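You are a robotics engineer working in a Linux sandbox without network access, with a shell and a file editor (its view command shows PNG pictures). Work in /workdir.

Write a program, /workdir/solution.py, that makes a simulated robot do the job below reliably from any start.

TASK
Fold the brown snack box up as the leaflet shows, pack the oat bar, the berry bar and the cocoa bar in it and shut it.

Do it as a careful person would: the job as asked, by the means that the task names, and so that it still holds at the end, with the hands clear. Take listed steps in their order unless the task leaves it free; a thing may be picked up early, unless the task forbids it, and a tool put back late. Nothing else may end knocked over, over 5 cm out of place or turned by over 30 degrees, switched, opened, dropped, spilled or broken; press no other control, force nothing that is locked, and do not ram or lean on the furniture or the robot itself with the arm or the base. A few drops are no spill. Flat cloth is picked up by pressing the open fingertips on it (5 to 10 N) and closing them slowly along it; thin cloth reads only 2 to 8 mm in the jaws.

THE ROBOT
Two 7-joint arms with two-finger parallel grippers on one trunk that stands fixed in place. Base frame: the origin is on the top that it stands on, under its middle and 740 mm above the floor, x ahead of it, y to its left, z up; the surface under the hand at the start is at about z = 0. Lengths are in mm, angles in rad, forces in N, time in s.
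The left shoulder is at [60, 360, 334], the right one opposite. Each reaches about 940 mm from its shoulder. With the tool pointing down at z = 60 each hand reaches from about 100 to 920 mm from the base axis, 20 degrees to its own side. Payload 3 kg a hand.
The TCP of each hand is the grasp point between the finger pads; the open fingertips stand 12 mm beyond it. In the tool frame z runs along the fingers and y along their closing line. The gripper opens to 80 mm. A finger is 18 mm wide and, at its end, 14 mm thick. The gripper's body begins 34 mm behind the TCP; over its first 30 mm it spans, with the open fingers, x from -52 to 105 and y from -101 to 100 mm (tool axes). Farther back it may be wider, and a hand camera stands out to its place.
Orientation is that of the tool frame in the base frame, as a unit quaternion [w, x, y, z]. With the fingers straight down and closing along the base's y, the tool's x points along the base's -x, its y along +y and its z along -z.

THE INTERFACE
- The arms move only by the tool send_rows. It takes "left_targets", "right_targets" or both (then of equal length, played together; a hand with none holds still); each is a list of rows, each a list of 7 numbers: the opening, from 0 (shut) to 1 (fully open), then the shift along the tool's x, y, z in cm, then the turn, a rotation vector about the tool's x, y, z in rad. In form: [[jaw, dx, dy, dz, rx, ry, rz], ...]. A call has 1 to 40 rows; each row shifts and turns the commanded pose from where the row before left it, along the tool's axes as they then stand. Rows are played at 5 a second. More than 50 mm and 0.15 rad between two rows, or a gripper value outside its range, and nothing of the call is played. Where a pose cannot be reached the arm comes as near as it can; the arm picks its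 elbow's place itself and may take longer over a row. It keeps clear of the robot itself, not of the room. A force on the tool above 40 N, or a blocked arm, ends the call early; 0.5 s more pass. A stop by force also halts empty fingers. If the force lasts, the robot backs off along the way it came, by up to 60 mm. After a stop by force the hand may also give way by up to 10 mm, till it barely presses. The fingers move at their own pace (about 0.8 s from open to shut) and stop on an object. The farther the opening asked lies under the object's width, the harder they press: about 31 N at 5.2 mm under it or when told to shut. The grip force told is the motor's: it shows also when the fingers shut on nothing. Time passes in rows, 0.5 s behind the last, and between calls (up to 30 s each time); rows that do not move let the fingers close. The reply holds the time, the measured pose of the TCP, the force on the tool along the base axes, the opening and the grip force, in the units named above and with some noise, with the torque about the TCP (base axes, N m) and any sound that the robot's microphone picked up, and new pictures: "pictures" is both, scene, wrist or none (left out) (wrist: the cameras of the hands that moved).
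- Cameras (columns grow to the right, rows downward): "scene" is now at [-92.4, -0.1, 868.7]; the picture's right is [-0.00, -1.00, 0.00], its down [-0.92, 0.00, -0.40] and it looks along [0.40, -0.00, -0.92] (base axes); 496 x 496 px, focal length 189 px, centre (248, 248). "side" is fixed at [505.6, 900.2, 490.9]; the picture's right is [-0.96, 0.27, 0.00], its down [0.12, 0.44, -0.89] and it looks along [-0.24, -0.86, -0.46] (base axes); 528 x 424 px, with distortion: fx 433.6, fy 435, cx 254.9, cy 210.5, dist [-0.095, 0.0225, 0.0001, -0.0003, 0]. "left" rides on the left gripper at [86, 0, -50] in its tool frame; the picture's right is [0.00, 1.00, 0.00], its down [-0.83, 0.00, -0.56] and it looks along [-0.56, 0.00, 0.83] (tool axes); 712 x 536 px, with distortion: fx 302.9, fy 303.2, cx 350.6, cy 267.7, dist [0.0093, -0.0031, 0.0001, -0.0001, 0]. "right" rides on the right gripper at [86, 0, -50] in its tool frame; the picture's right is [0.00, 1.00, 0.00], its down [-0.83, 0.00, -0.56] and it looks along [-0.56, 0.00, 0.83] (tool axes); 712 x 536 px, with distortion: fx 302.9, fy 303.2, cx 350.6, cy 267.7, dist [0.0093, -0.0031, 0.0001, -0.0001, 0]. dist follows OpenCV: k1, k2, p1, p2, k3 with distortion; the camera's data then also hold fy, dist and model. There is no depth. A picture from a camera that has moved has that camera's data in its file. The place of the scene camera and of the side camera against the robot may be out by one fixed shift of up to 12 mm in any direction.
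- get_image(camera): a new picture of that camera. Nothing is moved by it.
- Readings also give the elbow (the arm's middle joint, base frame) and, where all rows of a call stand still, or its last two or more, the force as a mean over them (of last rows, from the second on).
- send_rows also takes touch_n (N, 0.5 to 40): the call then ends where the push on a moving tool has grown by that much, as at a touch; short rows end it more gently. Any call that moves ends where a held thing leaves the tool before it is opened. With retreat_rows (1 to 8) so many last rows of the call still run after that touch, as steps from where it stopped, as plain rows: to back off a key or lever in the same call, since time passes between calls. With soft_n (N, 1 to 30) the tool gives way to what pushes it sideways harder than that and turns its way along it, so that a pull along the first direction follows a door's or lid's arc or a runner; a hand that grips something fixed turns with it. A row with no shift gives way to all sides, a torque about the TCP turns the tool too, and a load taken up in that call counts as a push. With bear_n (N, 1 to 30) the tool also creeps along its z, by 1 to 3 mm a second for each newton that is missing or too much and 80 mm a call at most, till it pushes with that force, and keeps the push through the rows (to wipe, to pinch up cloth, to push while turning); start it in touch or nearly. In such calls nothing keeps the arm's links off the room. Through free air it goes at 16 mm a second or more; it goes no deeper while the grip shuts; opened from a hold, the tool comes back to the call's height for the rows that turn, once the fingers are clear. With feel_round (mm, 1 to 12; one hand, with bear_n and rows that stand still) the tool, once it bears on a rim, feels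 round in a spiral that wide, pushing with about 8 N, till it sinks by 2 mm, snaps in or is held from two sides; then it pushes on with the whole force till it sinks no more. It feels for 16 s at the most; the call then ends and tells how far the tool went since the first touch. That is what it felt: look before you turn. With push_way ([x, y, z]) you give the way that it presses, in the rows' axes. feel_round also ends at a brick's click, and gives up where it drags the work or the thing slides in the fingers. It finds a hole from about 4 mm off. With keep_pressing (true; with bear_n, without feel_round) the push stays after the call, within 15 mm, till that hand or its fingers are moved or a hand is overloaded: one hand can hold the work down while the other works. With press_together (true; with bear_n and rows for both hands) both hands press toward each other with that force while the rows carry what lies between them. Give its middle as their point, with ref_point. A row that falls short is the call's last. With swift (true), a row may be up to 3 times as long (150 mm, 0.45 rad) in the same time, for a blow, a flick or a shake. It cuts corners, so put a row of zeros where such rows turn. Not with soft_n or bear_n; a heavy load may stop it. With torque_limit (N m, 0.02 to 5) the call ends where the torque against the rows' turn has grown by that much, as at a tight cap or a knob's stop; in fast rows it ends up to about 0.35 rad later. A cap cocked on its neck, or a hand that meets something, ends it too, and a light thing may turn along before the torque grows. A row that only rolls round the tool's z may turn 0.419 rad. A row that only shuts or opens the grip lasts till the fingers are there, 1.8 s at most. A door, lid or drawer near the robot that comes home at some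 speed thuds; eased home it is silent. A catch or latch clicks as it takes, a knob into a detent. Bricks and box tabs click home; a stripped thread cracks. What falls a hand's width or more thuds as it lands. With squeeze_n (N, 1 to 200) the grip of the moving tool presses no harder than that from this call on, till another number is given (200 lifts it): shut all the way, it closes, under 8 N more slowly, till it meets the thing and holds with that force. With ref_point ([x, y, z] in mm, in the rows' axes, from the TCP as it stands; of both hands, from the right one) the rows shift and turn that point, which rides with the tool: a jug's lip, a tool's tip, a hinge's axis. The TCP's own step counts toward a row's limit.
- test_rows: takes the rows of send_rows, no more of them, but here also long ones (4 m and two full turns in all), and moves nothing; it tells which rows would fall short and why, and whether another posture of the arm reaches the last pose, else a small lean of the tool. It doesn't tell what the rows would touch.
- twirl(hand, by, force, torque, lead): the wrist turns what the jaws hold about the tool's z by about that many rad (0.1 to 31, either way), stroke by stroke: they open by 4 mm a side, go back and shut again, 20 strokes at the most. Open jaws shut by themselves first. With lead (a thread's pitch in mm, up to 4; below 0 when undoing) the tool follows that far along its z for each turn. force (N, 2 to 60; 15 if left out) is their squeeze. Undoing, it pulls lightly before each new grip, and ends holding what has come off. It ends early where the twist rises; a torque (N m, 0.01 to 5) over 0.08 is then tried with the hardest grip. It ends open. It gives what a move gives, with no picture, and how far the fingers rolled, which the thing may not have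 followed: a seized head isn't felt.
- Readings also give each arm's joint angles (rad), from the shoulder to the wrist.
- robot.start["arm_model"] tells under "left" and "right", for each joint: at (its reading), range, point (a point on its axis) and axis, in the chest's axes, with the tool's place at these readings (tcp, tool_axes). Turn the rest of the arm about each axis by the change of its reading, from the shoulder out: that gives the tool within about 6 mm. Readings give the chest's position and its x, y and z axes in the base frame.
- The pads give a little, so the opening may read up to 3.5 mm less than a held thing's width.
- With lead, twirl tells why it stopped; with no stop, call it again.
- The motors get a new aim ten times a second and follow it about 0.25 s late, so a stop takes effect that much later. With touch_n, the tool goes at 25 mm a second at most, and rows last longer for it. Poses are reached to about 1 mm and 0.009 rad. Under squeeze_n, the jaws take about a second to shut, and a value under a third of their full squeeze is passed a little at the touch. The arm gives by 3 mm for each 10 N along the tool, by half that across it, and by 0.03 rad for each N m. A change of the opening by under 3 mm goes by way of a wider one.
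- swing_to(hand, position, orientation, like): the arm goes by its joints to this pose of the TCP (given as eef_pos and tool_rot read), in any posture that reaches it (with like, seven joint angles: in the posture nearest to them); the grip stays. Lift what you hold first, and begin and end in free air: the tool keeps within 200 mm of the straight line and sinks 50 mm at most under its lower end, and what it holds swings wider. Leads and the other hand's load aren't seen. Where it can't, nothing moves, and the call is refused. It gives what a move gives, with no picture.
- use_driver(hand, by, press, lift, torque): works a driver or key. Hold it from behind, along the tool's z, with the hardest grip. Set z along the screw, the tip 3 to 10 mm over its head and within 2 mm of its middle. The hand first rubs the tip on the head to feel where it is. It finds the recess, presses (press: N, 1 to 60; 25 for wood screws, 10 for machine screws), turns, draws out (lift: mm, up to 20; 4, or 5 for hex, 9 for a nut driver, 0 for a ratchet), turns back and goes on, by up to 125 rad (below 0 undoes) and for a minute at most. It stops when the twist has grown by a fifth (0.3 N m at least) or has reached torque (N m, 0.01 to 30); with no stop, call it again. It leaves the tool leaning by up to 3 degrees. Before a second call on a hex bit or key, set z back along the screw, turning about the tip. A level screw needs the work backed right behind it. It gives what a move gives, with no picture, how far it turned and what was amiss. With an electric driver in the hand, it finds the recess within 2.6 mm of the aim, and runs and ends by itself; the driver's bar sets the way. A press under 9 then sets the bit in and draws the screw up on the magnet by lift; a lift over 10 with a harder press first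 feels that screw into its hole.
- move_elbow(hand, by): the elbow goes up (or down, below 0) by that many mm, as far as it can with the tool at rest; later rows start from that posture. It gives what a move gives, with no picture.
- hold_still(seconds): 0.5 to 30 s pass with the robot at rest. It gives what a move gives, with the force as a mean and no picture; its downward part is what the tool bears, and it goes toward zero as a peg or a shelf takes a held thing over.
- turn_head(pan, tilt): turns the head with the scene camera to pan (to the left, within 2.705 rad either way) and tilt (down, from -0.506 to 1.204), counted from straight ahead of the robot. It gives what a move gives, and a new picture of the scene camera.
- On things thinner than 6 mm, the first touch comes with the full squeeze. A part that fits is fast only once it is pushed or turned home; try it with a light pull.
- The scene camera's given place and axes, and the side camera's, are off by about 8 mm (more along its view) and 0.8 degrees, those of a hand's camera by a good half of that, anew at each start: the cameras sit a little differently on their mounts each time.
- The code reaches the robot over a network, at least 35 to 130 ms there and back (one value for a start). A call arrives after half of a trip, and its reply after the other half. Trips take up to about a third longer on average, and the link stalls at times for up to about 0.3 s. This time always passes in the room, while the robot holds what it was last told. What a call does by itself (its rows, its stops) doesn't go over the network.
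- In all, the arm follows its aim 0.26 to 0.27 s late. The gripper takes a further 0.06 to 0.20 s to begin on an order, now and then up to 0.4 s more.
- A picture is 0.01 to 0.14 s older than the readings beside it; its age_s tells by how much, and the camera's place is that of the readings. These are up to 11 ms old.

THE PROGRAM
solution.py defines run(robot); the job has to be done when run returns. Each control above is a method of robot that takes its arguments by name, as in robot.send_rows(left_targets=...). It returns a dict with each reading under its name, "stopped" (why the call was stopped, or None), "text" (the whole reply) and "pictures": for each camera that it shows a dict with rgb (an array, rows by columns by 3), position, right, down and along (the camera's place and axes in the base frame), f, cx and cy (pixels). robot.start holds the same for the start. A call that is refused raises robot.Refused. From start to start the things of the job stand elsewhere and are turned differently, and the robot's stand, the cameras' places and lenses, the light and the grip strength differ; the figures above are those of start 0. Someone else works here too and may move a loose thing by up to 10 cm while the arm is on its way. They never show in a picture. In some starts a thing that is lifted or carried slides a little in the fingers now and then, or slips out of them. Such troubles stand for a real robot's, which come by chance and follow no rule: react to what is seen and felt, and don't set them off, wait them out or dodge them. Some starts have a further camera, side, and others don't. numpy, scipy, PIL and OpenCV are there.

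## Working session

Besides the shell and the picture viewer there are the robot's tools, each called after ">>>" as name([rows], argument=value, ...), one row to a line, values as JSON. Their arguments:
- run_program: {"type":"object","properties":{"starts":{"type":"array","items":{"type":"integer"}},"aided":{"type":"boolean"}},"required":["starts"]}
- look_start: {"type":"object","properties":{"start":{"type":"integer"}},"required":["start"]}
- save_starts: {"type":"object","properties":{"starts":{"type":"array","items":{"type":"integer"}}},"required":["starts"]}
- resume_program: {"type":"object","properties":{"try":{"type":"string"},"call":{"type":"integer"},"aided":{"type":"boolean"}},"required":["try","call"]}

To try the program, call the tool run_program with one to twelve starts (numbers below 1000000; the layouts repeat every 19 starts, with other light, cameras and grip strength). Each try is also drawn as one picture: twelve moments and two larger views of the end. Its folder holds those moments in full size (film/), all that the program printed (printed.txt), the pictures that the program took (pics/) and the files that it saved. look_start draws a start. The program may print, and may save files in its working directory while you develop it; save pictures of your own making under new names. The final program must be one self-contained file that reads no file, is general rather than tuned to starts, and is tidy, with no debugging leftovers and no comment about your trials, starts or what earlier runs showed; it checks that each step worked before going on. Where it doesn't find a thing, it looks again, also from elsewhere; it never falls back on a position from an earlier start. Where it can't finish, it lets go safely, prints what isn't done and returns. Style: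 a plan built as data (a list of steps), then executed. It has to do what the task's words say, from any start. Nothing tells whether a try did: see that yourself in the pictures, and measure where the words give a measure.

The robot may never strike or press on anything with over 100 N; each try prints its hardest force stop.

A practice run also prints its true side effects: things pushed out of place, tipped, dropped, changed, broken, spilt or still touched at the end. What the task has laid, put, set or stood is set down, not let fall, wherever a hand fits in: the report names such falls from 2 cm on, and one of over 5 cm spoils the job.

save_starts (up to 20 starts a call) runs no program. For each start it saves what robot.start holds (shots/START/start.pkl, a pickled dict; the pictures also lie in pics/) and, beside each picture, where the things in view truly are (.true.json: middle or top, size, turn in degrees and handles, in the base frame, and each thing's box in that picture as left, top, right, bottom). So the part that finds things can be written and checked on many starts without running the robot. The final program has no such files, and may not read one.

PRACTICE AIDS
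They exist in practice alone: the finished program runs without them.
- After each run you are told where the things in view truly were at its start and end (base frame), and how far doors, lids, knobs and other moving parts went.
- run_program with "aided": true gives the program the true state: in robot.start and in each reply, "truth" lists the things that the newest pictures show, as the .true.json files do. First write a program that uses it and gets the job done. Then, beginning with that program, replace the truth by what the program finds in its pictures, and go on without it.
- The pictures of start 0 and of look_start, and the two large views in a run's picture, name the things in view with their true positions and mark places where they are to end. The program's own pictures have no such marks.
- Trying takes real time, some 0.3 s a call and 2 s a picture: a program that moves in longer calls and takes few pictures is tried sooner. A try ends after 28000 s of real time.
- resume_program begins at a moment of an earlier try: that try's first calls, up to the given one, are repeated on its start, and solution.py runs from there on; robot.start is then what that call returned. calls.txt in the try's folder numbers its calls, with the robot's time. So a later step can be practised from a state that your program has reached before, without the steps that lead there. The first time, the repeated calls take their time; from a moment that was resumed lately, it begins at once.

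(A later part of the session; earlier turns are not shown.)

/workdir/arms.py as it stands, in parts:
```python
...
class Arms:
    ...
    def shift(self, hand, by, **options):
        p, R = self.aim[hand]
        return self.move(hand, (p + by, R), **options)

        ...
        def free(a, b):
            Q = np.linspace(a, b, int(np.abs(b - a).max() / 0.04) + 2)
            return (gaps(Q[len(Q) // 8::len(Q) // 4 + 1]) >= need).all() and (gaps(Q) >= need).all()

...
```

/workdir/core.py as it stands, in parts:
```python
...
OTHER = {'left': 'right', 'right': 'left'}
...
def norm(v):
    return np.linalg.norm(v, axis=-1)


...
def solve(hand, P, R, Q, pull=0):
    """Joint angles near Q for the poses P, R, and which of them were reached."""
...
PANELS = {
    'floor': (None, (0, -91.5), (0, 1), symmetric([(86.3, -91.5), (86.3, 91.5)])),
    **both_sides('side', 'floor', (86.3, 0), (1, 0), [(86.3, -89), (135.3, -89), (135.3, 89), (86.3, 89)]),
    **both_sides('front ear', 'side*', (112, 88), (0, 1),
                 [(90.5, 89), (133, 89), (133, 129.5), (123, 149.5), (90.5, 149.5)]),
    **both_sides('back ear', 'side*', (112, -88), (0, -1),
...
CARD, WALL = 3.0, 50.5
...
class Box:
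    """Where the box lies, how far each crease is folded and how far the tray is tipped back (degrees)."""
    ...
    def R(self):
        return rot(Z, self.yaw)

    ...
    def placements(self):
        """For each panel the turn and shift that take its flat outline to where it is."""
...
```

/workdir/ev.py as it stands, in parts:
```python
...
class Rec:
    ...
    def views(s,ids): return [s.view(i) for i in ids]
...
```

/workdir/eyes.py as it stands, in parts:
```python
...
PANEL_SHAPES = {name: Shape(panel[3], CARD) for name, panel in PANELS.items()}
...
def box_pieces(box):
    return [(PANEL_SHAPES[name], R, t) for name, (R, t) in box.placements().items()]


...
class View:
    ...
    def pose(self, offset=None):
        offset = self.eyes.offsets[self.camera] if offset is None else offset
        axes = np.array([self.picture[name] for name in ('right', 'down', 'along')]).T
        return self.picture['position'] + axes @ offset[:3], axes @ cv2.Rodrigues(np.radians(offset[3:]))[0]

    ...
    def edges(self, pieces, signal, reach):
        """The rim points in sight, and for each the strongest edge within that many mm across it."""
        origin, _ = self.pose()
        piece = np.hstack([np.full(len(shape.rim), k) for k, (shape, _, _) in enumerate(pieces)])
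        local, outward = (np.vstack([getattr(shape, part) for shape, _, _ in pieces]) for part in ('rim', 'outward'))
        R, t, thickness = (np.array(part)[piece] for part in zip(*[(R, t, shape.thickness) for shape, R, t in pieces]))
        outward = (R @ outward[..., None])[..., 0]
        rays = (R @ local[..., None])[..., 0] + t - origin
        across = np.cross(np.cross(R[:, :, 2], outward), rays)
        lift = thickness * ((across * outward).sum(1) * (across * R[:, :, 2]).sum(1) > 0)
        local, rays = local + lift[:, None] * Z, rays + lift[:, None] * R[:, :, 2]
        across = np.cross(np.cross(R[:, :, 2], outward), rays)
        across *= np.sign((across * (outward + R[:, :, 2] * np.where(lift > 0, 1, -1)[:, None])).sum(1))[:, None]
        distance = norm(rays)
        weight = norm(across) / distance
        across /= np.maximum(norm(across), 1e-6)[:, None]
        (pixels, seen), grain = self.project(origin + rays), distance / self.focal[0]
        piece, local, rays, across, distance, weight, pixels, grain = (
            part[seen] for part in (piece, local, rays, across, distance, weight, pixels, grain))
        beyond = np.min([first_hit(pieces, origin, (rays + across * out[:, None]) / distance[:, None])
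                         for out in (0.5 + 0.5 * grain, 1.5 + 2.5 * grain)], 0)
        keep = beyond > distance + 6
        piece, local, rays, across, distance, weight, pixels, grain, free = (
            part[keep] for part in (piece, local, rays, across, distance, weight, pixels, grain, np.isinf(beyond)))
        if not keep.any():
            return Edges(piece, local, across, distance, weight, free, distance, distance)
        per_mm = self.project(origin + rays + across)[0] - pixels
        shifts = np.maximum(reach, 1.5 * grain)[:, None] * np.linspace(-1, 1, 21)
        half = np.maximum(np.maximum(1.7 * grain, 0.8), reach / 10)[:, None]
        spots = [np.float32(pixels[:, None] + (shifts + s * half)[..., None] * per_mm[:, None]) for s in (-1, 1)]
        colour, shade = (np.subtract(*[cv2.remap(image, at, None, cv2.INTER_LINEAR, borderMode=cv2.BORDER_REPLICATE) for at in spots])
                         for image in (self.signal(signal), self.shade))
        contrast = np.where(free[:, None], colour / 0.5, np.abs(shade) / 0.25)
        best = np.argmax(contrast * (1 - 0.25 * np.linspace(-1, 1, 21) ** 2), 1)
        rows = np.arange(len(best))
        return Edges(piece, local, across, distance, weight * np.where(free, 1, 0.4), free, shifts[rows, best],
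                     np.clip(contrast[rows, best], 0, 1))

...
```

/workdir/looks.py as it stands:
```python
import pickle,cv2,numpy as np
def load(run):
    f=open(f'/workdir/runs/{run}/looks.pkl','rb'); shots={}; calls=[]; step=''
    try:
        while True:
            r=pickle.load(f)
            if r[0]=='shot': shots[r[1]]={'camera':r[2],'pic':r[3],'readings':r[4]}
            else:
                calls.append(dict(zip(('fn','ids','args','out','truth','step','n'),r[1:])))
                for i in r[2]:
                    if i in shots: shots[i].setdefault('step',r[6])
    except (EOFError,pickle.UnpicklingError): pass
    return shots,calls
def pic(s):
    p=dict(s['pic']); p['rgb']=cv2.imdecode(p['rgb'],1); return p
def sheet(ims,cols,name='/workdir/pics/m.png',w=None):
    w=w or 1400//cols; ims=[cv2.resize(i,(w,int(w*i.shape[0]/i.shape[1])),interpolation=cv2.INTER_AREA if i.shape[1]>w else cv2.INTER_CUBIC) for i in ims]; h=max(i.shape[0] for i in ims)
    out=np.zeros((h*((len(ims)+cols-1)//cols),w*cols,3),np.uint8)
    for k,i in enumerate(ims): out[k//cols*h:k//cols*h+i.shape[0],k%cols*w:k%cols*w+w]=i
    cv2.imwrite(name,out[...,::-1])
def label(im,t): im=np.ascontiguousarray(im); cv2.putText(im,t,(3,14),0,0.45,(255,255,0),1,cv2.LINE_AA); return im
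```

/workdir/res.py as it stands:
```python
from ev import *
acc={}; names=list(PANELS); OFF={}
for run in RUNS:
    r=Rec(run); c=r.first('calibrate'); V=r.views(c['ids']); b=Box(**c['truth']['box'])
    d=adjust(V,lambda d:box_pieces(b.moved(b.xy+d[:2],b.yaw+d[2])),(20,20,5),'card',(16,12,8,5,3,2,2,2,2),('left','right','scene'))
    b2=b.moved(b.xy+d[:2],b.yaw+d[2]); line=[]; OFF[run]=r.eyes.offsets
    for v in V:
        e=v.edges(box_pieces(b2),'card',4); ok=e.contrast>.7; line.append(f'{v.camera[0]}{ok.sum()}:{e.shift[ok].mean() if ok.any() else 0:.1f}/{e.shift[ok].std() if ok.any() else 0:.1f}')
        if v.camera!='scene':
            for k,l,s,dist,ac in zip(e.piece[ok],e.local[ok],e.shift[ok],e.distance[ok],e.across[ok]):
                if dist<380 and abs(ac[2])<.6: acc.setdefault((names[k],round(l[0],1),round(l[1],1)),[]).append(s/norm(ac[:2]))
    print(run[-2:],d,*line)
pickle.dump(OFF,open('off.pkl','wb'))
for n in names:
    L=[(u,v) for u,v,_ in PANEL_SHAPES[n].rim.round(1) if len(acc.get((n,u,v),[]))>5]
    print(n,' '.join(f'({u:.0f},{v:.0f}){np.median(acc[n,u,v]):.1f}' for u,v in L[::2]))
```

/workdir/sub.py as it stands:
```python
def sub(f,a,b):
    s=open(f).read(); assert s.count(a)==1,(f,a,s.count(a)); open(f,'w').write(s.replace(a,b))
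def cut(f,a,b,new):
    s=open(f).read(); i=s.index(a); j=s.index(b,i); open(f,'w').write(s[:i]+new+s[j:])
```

```bash
cd /workdir && python3 - <<'E'
from sub import *
cut('eyes.py',"        lift = thickness * (","        across = np.cross(np.cross(R[:, :, 2], outward), rays)\n        across *=","""        upper = (across * outward).sum(1) * (across * R[:, :, 2]).sum(1) > 0
        local, rays = local + (thickness * upper)[:, None] * Z, rays + (thickness * upper)[:, None] * R[:, :, 2]
""")
sub('eyes.py',"""        across *= np.sign((across * (outward + R[:, :, 2] * np.where(lift > 0, 1, -1)[:, None])).sum(1))[:, None]
        distance = norm(rays)
        weight = norm(across) / distance
        across /= np.maximum(norm(across), 1e-6)[:, None]
""","""        distance = norm(rays)
        weight = norm(across) / distance
        across /= np.maximum(norm(across), 1e-6)[:, None]
        across *= np.sign((across * (outward + R[:, :, 2] * (2 * upper[:, None] - 1))).sum(1))[:, None]
        # A cut edge that is in sight but not lit from above is dark: only half of it shows the card's colour.
        dark = ((outward * rays).sum(1) < 0) & (outward[:, 2] < 0.5) & (thickness == CARD)
        inset = dark * CARD / 2 * np.abs((across * R[:, :, 2]).sum(1))
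""")
sub('eyes.py',"""        piece, local, rays, across, distance, weight, pixels, grain = (
            part[seen] for part in (piece, local, rays, across, distance, weight, pixels, grain))""","""        piece, local, rays, across, distance, weight, pixels, grain, inset = (
            part[seen] for part in (piece, local, rays, across, distance, weight, pixels, grain, inset))""")
sub('eyes.py',"""        piece, local, rays, across, distance, weight, pixels, grain, free = (
            part[keep] for part in (piece, local, rays, across, distance, weight, pixels, grain, np.isinf(beyond)))""","""        piece, local, rays, across, distance, weight, pixels, grain, inset, free = (
            part[keep] for part in (piece, local, rays, across, distance, weight, pixels, grain, inset, np.isinf(beyond)))""")
sub('eyes.py',"(shifts + s * half)[..., None]","(shifts + s * half - inset[:, None])[..., None]")
E
cat > ub.py <<'E'
from ev import *
import collections
OFF=pickle.load(open('off.pkl','rb')); UB={}; acc=collections.defaultdict(list); names=list(PANELS)
for run in sys.argv[1:]:
    r=Rec(run); r.eyes.offsets={k:v.copy() for k,v in OFF[run].items()}; S=[]
    for c in r.calls:
        if c['fn'] in('fit_box','calibrate') and 'shut' not in c['step'] and c['truth']['box']['angles']['floor']<1: S+=[(v,Box(**c['truth']['box']),c['step']) for v in r.views([i for i in c['ids'] if r.shots[i]['camera']!='scene'])]
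    for cam in OTHER:
        L=[s for s in S if s[0].camera==cam]
        for extra in (1,0):
            for it in range(4):
                A=np.eye(8)*1e-3; b=np.zeros(8); res=[]
                if not extra: A[6,6]=A[7,7]=1e12
                for v,T,_ in L:
                    pc=box_pieces(T); e=v.edges(pc,'card',4); R,t=(np.array([p[i] for p in pc])[e.piece] for i in(1,2)); P=(R@e.local[...,None])[...,0]+t; o,ax=v.pose()
                    Lc=(P-o)@ax; m=e.across@ax; rad=(m[:,:2]*Lc[:,:2]).sum(1); r2=(Lc[:,:2]**2).sum(1)/Lc[:,2]**2
                    J=np.c_[-m,-np.radians(np.cross(P-o,e.across)@ax),rad/100,rad*r2/100]; w=e.free*(e.contrast>.8)/np.hypot(.7,.7*e.distance/303)**2/(1+(e.shift/1.5)**2)
                    A+=J.T@(w[:,None]*J); b+=J.T@(w*e.shift); res.append(e.shift[w>0])
                d=np.linalg.solve(A,b)
                if extra: print('    f% k1%',d[6:],end=''); break
                r.eyes.offsets[cam]+=d[:6]
        print(run,cam,len(L),r.eyes.offsets[cam],'diff',r.eyes.offsets[cam]-OFF[run][cam],np.hstack(res).std().round(2))
    UB[run]=r.eyes.offsets
    for v,T,st in S:
        e=v.edges(box_pieces(T),'card',4); ok=(e.contrast>.8)&(e.distance<330); pl=list(T.placements().values())
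        for k,l,s,f in zip(e.piece[ok],e.local[ok],e.shift[ok],e.free[ok]):
            sh=PANEL_SHAPES[names[k]]; j=norm(sh.rim[:,:2]-l[:2]).argmin(); o=sh.outward[j]
            if pl[k][0][2,2]<.9: acc[names[k],int(round(o[0]*2)),int(round(o[1]*2)),int(l[2]),'free' if f else 'in'].append(s)
pickle.dump({**OFF,**UB},open('ub.pkl','wb'))
for k in sorted(acc):
    if len(acc[k])>60: print(k,len(acc[k]),np.percentile(acc[k],[25,50,75]).round(1))
E
export OMP_NUM_THREADS=1 OPENBLAS_NUM_THREADS=1; sed -i 's/(16,12,8,5,3,2,2,2,2),(/(16,12,8,5,3,2,2,2,2),None,(/' res.py; python3 res.py | cut -c1-200 | head -5;  python3 ub.py 100_start22 100_start24 100_start26 100_start38 | sed 's/  */ /g'
```

```text
22 [ 0.57 -0.02  0.3 ] l217:-0.0/0.7 l138:0.1/0.7 l164:-0.1/0.8 l107:-0.0/0.5 r158:-0.3/0.5 r114:0.2/0.5 r193:-0.1/0.6 r134:0.0/0.4 s224:-0.0/0.7 l93:-0.3/0.8 r51:-1.3/0.7
24 [-0.94 -0.32 -0.03] l193:-0.0/0.5 l150:0.1/0.4 l163:-0.0/0.5 l134:0.0/0.5 r182:0.0/0.3 s126:-0.0/0.5 l0:0.0/0.0 r105:-0.2/0.6
25 [-0.4   0.32  0.1 ] l207:0.1/0.6 l161:-0.1/0.3 l172:-0.0/0.5 l139:0.2/0.6 r191:0.1/0.4 s134:-0.1/0.7 l7:-1.0/0.3 r118:-0.0/0.4
26 [ 0.08  0.46 -0.27] l182:0.1/0.6 l125:0.0/0.3 l157:-0.0/0.6 l118:0.2/0.6 r147:0.0/0.3 s127:-0.1/0.6 l0:0.0/0.0 r78:0.0/0.2
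38 [-0.43  0.01 -0.03] l210:0.0/0.7 l157:0.1/0.3 l178:-0.1/0.6 l145:0.1/0.6 r157:0.0/0.4 s154:-0.0/0.6 l52:-0.9/0.7 r132:-0.2/0.6
 f% k1% [ 0.14 -0.22]100_start22 left 43 [-0.58 0.19 2.12 -0.03 0.4 -0.01] diff [ 0.33 -0.19 1.35 -0.06 -0.12 0.21] 0.77
 f% k1% [-0.07 -0.01]100_start22 right 26 [-2.07 -1.63 -3.27 0.3 -0.15 0.77] diff [-1.83 1.19 1.14 0.39 0.27 0.25] 1.02
 f% k1% [ 0.07 -0.15]100_start24 left 48 [ 1.77 7.27 3.54 0.37 0.64 -0.41] diff [-0.44 -0.55 0.77 -0.07 0.11 -0.08] 0.81
 f% k1% [ 0.56 -0.17]100_start24 right 22 [ 1.19 -0.28 2.47 -0.21 -0.4 0.32] diff [-0.41 0.26 -0.19 0.12 -0.03 0.06] 0.88
 f% k1% [ 0.16 -0.2 ]100_start26 left 44 [ 1.64 2.79 3.92 -0.02 -0.02 -0. ] diff [-0.22 -0.4 0.66 -0.1 0.1 -0.12] 0.76
 f% k1% [ 0.27 -0.21]100_start26 right 20 [ 7.37 -1.28 -1.56 0.35 -0.15 -0.45] diff [ 1.17 0.98 0.45 0.3 -0.08 -0.2 ] 0.84
 f% k1% [-0.03 0.04]100_start38 left 45 [ 2.15 2.99 1.62 -0.15 -0.05 -0.61] diff [ 0.27 -0.83 0.81 -0.13 0. -0.09] 0.76
 f% k1% [ 0.37 -0.14]100_start38 right 22 [-4.41 6.88 -6.56 0.21 -0.04 0.52] diff [-2.1 1.18 0.11 0.35 0.17 0.1 ] 0.86
('back', -2, 0, 3, 'free') 244 [-1.2 -0.8 -0.4]
('back', 0, -2, 0, 'free') 101 [0. 0.4 0.4]
('back', 2, 0, 0, 'free') 88 [-1.2 -0.8 -0.4]
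('back', 2, 0, 3, 'free') 151 [-1.2 -0.8 0. ]
('back ear+', -2, 0, 0, 'in') 90 [-1. 0. 0.4]
('back ear+', -2, 0, 3, 'in') 109 [-2.4 -0.4 2.8]
('back ear+', 0, -2, 0, 'in') 247 [-0.8 -0.4 0.4]
('back ear+', 0, -2, 3, 'in') 268 [-0.8 -0.4 0.4]
('back ear+', 2, -1, 0, 'in') 210 [-3.2 -2.4 0. ]
('back ear+', 2, -1, 3, 'in') 167 [-3. -1.6 -0.8]
('back ear+', 2, 0, 0, 'free') 218 [-0.4 0. 0. ]
('back ear+', 2, 0, 0, 'in') 226 [-2. -0.4 0. ]
('back ear+', 2, 0, 3, 'in') 133 [-2.4 -0.4 0.4]
('back ear-', -2, -1, 0, 'in') 164 [-2.8 -0.8 -0.4]
('back ear-', -2, -1, 3, 'in') 168 [-2.8 -0.8 -0.4]
('back ear-', -2, 0, 0, 'free') 233 [-0.4 -0.4 0. ]
('back ear-', -2, 0, 0, 'in') 184 [-2.5 -0.4 0. ]
('back ear-', -2, 0, 3, 'in') 241 [-2.4 -0.4 0. ]
('back ear-', 0, -2, 0, 'in') 288 [-0.8 0. 0.4]
('back ear-', 0, -2, 3, 'in') 138 [-0.8 -0.4 0.4]
('back ear-', 2, 0, 0, 'in') 82 [-0.4 0.4 0.4]
('back ear-', 2, 0, 3, 'in') 62 [-2.8 -0.8 0.8]
('flap', -2, -1, 3, 'free') 102 [-1.1 -0.4 0. ]
('flap', 0, -2, 0, 'free') 351 [-0.8 -0.8 -0.4]
('front', -2, 0, 3, 'free') 110 [-0.8 0. 0.4]
('front', 0, 2, 0, 'free') 975 [0. 0.4 0.8]
('front ear+', -2, 0, 3, 'in') 207 [-1.2 -0.4 1. ]
('front ear+', 0, 2, 0, 'in') 106 [-3.2 -1.6 -0.8]
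('front ear+', 2, 0, 0, 'free') 234 [-0.8 -0.4 0. ]
('front ear+', 2, 0, 0, 'in') 91 [-2.4 -0.4 0. ]
('front ear+', 2, 0, 3, 'in') 133 [-0.8 -0.4 0. ]
('front ear+', 2, 1, 0, 'free') 65 [-1.2 -0.8 -0.4]
('front ear+', 2, 1, 0, 'in') 70 [-2. -0.4 0. ]
('front ear+', 2, 1, 3, 'in') 63 [-1.2 -0.8 -0.4]
('front ear-', -2, 0, 0, 'free') 263 [-0.4 0. 0.4]
('front ear-', -2, 0, 0, 'in') 68 [-2.8 -2.8 -0.4]
('front ear-', -2, 1, 0, 'free') 75 [-1.2 -0.4 0. ]
('front ear-', -2, 1, 0, 'in') 93 [-2.8 -2.4 -2. ]
('front ear-', 0, 2, 0, 'in') 121 [-1.2 -0.4 1.2]
('front ear-', 2, 0, 3, 'in') 181 [-0.8 -0.4 0.8]
('inner', 0, -2, 0, 'in') 115 [-1.6 -1.2 -0.8]
('inner', 0, 2, 0, 'free') 108 [0. 0.4 0.4]
('lid', -2, 0, 0, 'free') 97 [-1.6 -0.8 0. ]
('lid', -2, 0, 3, 'free') 171 [-0.4 0.4 0.8]
('lid', 0, 2, 0, 'free') 77 [0.8 0.8 1.2]
('lid', 2, 0, 0, 'free') 131 [-1.2 -1.2 -0.8]
('lid', 2, 0, 3, 'free') 149 [-0.4 0. 0.4]
('side+', -2, 0, 0, 'free') 556 [-0.8 0. 0.4]
('side+', 0, -2, 0, 'free') 206 [0. 0. 0.8]
('side+', 0, 2, 0, 'free') 111 [0.4 0.8 0.8]
('side+', 2, 0, 0, 'free') 2790 [0. 0.4 0.4]
('side+', 2, 0, 3, 'in') 466 [-3.2 -2.4 -0.4]
('side-', -2, 0, 0, 'free') 2856 [-0.4 0.4 0.8]
('side-', -2, 0, 3, 'in') 332 [-2.8 -2. -0.4]
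('side-', 0, -2, 0, 'free') 273 [0. 0.4 0.8]
('side-', 0, 2, 0, 'free') 99 [0.2 0.4 0.8]
('side-', 2, 0, 0, 'free') 398 [-0.8 -0.4 0. ]
('top', 0, -2, 0, 'free') 703 [0.8 1.2 1.6]
('wing+', -2, 0, 0, 'free') 193 [-0.8 -0.4 0.4]
('wing+', 1, 2, 0, 'free') 105 [-0.4 0.4 1.6]
('wing+', 2, 0, 0, 'free') 215 [-0.4 0.4 0.8]
('wing+', 2, 0, 3, 'free') 156 [-1.6 -1.2 -0.4]
('wing+', 2, 1, 0, 'free') 152 [-1.2 0. 0.8]
('wing-', -2, 0, 0, 'free') 228 [0. 0.4 0.4]
('wing-', -2, 0, 3, 'free') 301 [-0.8 -0.4 0. ]
('wing-', -2, 1, 0, 'free') 85 [0. 0.4 0.8]
('wing-', -2, 1, 3, 'free') 158 [-0.4 0. 0. ]
('wing-', -1, -2, 3, 'free') 82 [-0.4 0. 0.4]
('wing-', -1, 2, 3, 'free') 116 [-0.4 0. 0.4]
('wing-', 2, 0, 0, 'free') 136 [-0.8 -0.4 0. ]
```

```bash
cd /workdir && wc -l core.py arms.py ways.py eyes.py job.py dbg.py ev.py ev2.py && cat eyes.py
```

```text
   367 core.py
   234 arms.py
   313 ways.py
   257 eyes.py
   588 job.py
   118 dbg.py
    22 ev.py
    23 ev2.py
  1922 total


# ---------------------------------------------------------------- seeing

class Shape:
    """A flat convex piece with a thickness; points along its rim and the planes that bound it."""

    def __init__(self, outline, thickness, spacing=6):
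        corners = np.c_[outline, np.zeros(len(outline))]
        sides = np.roll(corners, -1, 0) - corners
        counts = np.round(norm(sides) / spacing).astype(int)
        outward = np.cross(sides, Z) / norm(sides)[:, None]
        self.rim = np.vstack([corner + side * (np.arange(n)[:, None] + 0.5) / max(n, 1)
                              for corner, side, n in zip(corners, sides, counts)])
        self.outward, self.thickness = np.repeat(outward, counts, 0), thickness
        self.normals, self.levels = np.vstack([outward, Z, -Z]), np.r_[(outward * corners).sum(1), thickness, 0]


def rectangle(size):
    return symmetric([(size[0] / 2, -size[1] / 2), (size[0] / 2, size[1] / 2)])


PANEL_SHAPES = {name: Shape(panel[3], CARD) for name, panel in PANELS.items()}
# Colours as log(red/green), log(blue/green), less the same for the table.
CARD_COLOUR = vec(0.26, -0.35)
Edges = namedtuple('Edges', 'piece local across distance weight free shift contrast')


def box_pieces(box):
    return [(PANEL_SHAPES[name], R, t) for name, (R, t) in box.placements().items()]


def first_hit(pieces, origin, rays):
    """How far each ray gets before it meets a piece."""
    normals = np.vstack([shape.normals @ R.T for shape, R, _ in pieces])
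    levels = np.hstack([shape.levels + shape.normals @ ((t - origin) @ R) for shape, R, t in pieces])
    starts = np.cumsum([0] + [len(shape.levels) for shape, _, _ in pieces[:-1]])
    slopes = np.float32(normals @ rays.T) + np.float32(1e-12)
    depths = np.float32(levels)[:, None] / slopes
    enter = np.maximum.reduceat(np.where(slopes < 0, depths, 0), starts)
    leave = np.minimum.reduceat(np.where(slopes > 0, depths, np.inf), starts)
    return np.where(enter < leave, enter, np.inf).min(0)


class View:
    """One picture, with the place of its camera and the parts of the robot that were in its way."""

    def __init__(self, eyes, camera, picture, robot):
        self.eyes, self.camera, self.picture = eyes, camera, picture
        logs = np.log(cv2.GaussianBlur(np.float32(picture['rgb']), (0, 0), 0.7) + 4)
        self.chroma, self.shade = logs[..., ::2] - logs[..., 1:2], logs.mean(2)
        self.focal, self.centre = vec(picture['f'], picture.get('fy', picture['f'])), vec(picture['cx'], picture['cy'])
        self.bend = picture.get('dist', (0, 0))[:2]
        origin, axes = self.pose()
        height, width = self.shade.shape
        rays = (np.dstack(np.meshgrid(np.arange(4, width + 4, 8), np.arange(4, height + 4, 8))) - self.centre) / self.focal
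        rays = np.dstack([rays / self.distortion(rays), np.ones(rays.shape[:2])])
        centres, radii = (robot[:, :3] - origin) @ axes, robot[:, 3]
        along = rays @ centres.T / norm(rays)[..., None]
        met = (along > 0) & (norm(centres) ** 2 - along ** 2 < radii ** 2) & (norm(centres) > radii + 5)
        self.robot = np.float32(np.where(met, along - radii, 1e4).min(2))
        self.signals = {}

    def pose(self, offset=None):
        offset = self.eyes.offsets[self.camera] if offset is None else offset
        axes = np.array([self.picture[name] for name in ('right', 'down', 'along')]).T
        return self.picture['position'] + axes @ offset[:3], axes @ cv2.Rodrigues(np.radians(offset[3:]))[0]

    def distortion(self, flat):
        square = np.minimum(flat[..., :1] ** 2 + flat[..., 1:] ** 2, 3)
        return 1 + square * (self.bend[0] + square * self.bend[1])

    def project(self, points):
        """Pixels of the points, and whether they are in plain sight."""
        origin, axes = self.pose()
        local = (points - origin) @ axes
        flat = local[..., :2] / np.maximum(local[..., 2:], 1)
        pixels = np.float32(flat * self.distortion(flat) * self.focal + self.centre)
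        inside = (local[..., 2] > 15) & (pixels > 3).all(-1) & (pixels < vec(*self.shade.shape[::-1]) - 4).all(-1)
        cells = np.where(inside[..., None], pixels / 8, 0).astype(int)
        return pixels, inside & (self.robot[cells[..., 1], cells[..., 0]] > norm(local))

    def signal(self, name):
        """A picture that reads 1 on things of this kind and about 0 around them."""
        if name not in self.signals:
            colour = self.chroma - self.eyes.table_colour(self)
            self.signals[name] = np.float32(np.minimum(colour @ CARD_COLOUR / (CARD_COLOUR @ CARD_COLOUR), 1.2))
        return self.signals[name]

    def edges(self, pieces, signal, reach):
        """The rim points in sight, and for each the strongest edge within that many mm across it."""
        origin, _ = self.pose()
        piece = np.hstack([np.full(len(shape.rim), k) for k, (shape, _, _) in enumerate(pieces)])
        local, outward = (np.vstack([getattr(shape, part) for shape, _, _ in pieces]) for part in ('rim', 'outward'))
        R, t, thickness = (np.array(part)[piece] for part in zip(*[(R, t, shape.thickness) for shape, R, t in pieces]))
        outward = (R @ outward[..., None])[..., 0]
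        rays = (R @ local[..., None])[..., 0] + t - origin
        across = np.cross(np.cross(R[:, :, 2], outward), rays)
        upper = (across * outward).sum(1) * (across * R[:, :, 2]).sum(1) > 0
        local, rays = local + (thickness * upper)[:, None] * Z, rays + (thickness * upper)[:, None] * R[:, :, 2]
        across = np.cross(np.cross(R[:, :, 2], outward), rays)
        distance = norm(rays)
        weight = norm(across) / distance
        across /= np.maximum(norm(across), 1e-6)[:, None]
        across *= np.sign((across * (outward + R[:, :, 2] * (2 * upper[:, None] - 1))).sum(1))[:, None]
        # A cut edge that is in sight but not lit from above is dark: only half of it shows the card's colour.
        dark = ((outward * rays).sum(1) < 0) & (outward[:, 2] < 0.5) & (thickness == CARD)
        inset = dark * CARD / 2 * np.abs((across * R[:, :, 2]).sum(1))
        (pixels, seen), grain = self.project(origin + rays), distance / self.focal[0]
        piece, local, rays, across, distance, weight, pixels, grain, inset = (
            part[seen] for part in (piece, local, rays, across, distance, weight, pixels, grain, inset))
        beyond = np.min([first_hit(pieces, origin, (rays + across * out[:, None]) / distance[:, None])
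                         for out in (0.5 + 0.5 * grain, 1.5 + 2.5 * grain)], 0)
        keep = beyond > distance + 6
        piece, local, rays, across, distance, weight, pixels, grain, inset, free = (
            part[keep] for part in (piece, local, rays, across, distance, weight, pixels, grain, inset, np.isinf(beyond)))
        if not keep.any():
            return Edges(piece, local, across, distance, weight, free, distance, distance)
        per_mm = self.project(origin + rays + across)[0] - pixels
        shifts = np.maximum(reach, 1.5 * grain)[:, None] * np.linspace(-1, 1, 21)
        half = np.maximum(np.maximum(1.7 * grain, 0.8), reach / 10)[:, None]
        spots = [np.float32(pixels[:, None] + (shifts + s * half - inset[:, None])[..., None] * per_mm[:, None]) for s in (-1, 1)]
        colour, shade = (np.subtract(*[cv2.remap(image, at, None, cv2.INTER_LINEAR, borderMode=cv2.BORDER_REPLICATE) for at in spots])
                         for image in (self.signal(signal), self.shade))
        contrast = np.where(free[:, None], colour / 0.5, np.abs(shade) / 0.25)
        best = np.argmax(contrast * (1 - 0.25 * np.linspace(-1, 1, 21) ** 2), 1)
        rows = np.arange(len(best))
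        return Edges(piece, local, across, distance, weight * np.where(free, 1, 0.4), free, shifts[rows, best],
                     np.clip(contrast[rows, best], 0, 1))


def adjust(views, model, spread, signal, reaches, trust=None, cameras=()):
    """Least squares on the edges: the changes of the model's figures, followed by those of the cameras."""
    count, known = len(spread), {camera: views[0].eyes.offsets[camera] for camera in cameras}
    spread = np.r_[spread, [size for camera in cameras for size in MOUNTING[camera]]]
    change = np.zeros(len(spread))
    for reach in reaches:
        pieces = [model(change[:count] + 0.1 * step) for step in np.eye(count + 1, count, -1)]
        R, t = (np.array([[piece[i] for piece in variant] for variant in pieces]) for i in (1, 2))
        A, b = np.diag(spread ** -2.0), -change / spread ** 2
        for view in views:
            found = view.edges(pieces[0], signal, reach)
            points = (R[:, found.piece] @ found.local[..., None])[..., 0] + t[:, found.piece]
            J = np.zeros((len(found.piece), len(spread)))
            J[:, :count] = ((points[1:] - points[0]) * found.across).sum(2).T / 0.1
            if view.camera in cameras:
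                (origin, axes), k = view.pose(), count + 6 * cameras.index(view.camera)
                J[:, k:k + 6] = -np.c_[found.across @ axes, np.radians(np.cross(points[0] - origin, found.across) @ axes)]
            noise = np.hypot(0.7, 0.7 * found.distance / view.focal[0])
            weight = (0.3 * found.weight * np.clip(2 * found.contrast - 0.5, 0, 1) / noise ** 2
                      / (1 + (found.shift / np.maximum(0.4 * reach, noise)) ** 2))
            weight *= 1 if trust is None else trust[found.piece]
            A, b = A + J.T @ (weight[:, None] * J), b + J.T @ (weight * found.shift)
        change += np.linalg.solve(A, b)
        for k, camera in enumerate(cameras):
            views[0].eyes.offsets[camera] = known[camera] + change[count + 6 * k:count + 6 * k + 6]
    return change[:count]


def agreement(views, pieces, signal, reach=2):
    """For each piece, how much of its rim is in sight and how much of that lies on an edge."""
    found = [view.edges(pieces, signal, reach) for view in views]
    return [sum(np.bincount(e.piece, e.weight * e.contrast ** power, len(pieces)) for e in found) for power in (0, 1)]


def family(names):
    """Which panels are these or hang on them."""
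    found = set(names)
    for name, panel in PANELS.items():
        if panel[0] in found:
            found.add(name)
    return np.array([name in found for name in PANELS])


def settle(views, box, reaches, trust=None, loose=(), bend=True):
    """Fits the box's place, and the creases that are folded, to the edges nearby."""
    names = [name for name, (R, _) in box.placements().items() if bend and name != 'floor' and (R[2, 2] < 0.999 or name in loose)]

    def changed(by):
        return box.moved(box.xy + by[:2], box.yaw + by[2]).folded({name: box.angles[name] + d for name, d in zip(names, by[3:])})

    spread = [12, 12, 4] + [5 if name in loose else 3 if abs(box.angles[name]) > 5 else 1 for name in names]
    return changed(adjust(views, lambda by: box_pieces(changed(by)), spread, 'card', reaches, trust))


def best_fold(views, boxes):
    def score(box):
        length, matched = agreement(views, box_pieces(box), 'card', 3.5)
        return (matched - 0.55 * length).sum() - 0.02 * sum(abs(box.angles[name] - boxes[0].angles[name]) for name in PANELS)

    return max(boxes, key=score)


def swept(views, box, name):
    angles = np.arange(-55 if 'ear' in name else -5, 125, 2 if name in ('back', 'lid') else 4 if name == 'front' else 6)
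    return best_fold(views, [box] + [box.folded({name: angle}) for angle in angles])


MOUNTING = {'left': (5, 5, 6, 0.5, 0.5, 0.5), 'right': (5, 5, 6, 0.5, 0.5, 0.5), 'scene': (8, 8, 12, 0.9, 0.9, 0.9)}
LINKAGE = np.array([(0, s * y, z, r) for s in (1, -1) for y, z, r in ((8, 3, 14), (10, -10, 14), (16, -22, 13), (20, -32, 14))], float)
TABLE_SPOTS = np.array(list(product(range(100, 590, 15), range(-600, 500, 15), (0,))), float)


class Eyes:
    def __init__(self, arms):
        self.arms, self.table = arms, {}
        self.offsets = {camera: np.zeros(6) for camera in MOUNTING}

    def view(self, camera, picture):
        robot = [MAST + (0, 0, 0, 6)]
        for hand in OTHER:
            (p, R), fingers = self.arms.pose(hand), LINKAGE.copy()
            fingers[:, 1] += np.sign(fingers[:, 1]) * self.arms.width(hand) / 2
            robot += [np.c_[self.arms.body(hand), RADIUS + 8][LINK < (HAND if hand == camera else FINGER)],
                      np.c_[p + fingers[:, :3] @ R.T, fingers[:, 3]]]
        return View(self, camera, picture, np.vstack(robot))

    def take(self, *cameras):
        return [self.view(camera, self.arms.robot.get_image(camera=camera)['pictures'][camera]) for camera in cameras]

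    def table_colour(self, view):
        if view.camera not in self.table:
            pixels, seen = view.project(TABLE_SPOTS)
            column, row = pixels[seen].astype(int).T
            colours = np.c_[view.chroma[row, column], view.shade[row, column] / 6]
            alike = norm(colours[:, None] - colours[::5]) < 0.05
            bluish = colours[::5, 1] - colours[::5, 0] > np.percentile(colours[:, 1] - colours[:, 0], 75) - 0.1
            self.table[view.camera] = np.median(colours[alike[:, np.argmax(alike.sum(0) * bluish)], :2], 0)
        return self.table[view.camera]

    def fit_box(self, views, box, panels=(), expected=None):
        """The box close to where it is thought to be, with those creases measured anew; None if it is not there."""
        close = [view for view in views if view.camera != 'scene'] or views
        if not views:
            return None
        trust = family(['back' if box.angles['floor'] else 'floor'])
        if panels:
            before, box = box, box.folded(expected or {})
            box = settle(views, box, (14, 9, 5), trust & ~family(panels), bend=False)
            box = best_fold(close, [box.folded({name: box.angles[name] + part * (before.angles[name] - box.angles[name]) for name in panels})
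                                    for part in np.linspace(0, 1, 9 if expected else 1)])
            for name in panels * (2 if len(panels) > 1 else 1):
                box = swept(close, box, name)
        else:
            box = settle(views, box, (14, 9), trust, bend=False)
        box = settle(views, box, (7, 4, 2.5), trust, panels)
        length, matched = agreement(close, box_pieces(box), 'card')
        astray = [name for name, seen, good in zip(PANELS, length * trust, matched) if seen > 3 and good < 0.6 * seen and name != 'floor']
        if expected and astray:
            for name in astray:
                box = swept(close, box, name)
            box = settle(views, box, (5, 3, 2), trust, astray)
            length, matched = agreement(close, box_pieces(box), 'card')
        self.debug = (length @ trust, matched @ trust, length @ family(panels), matched @ family(panels), astray)
        if length @ trust < 12 or matched @ trust < 0.7 * length @ trust:
            return None
        return box
```

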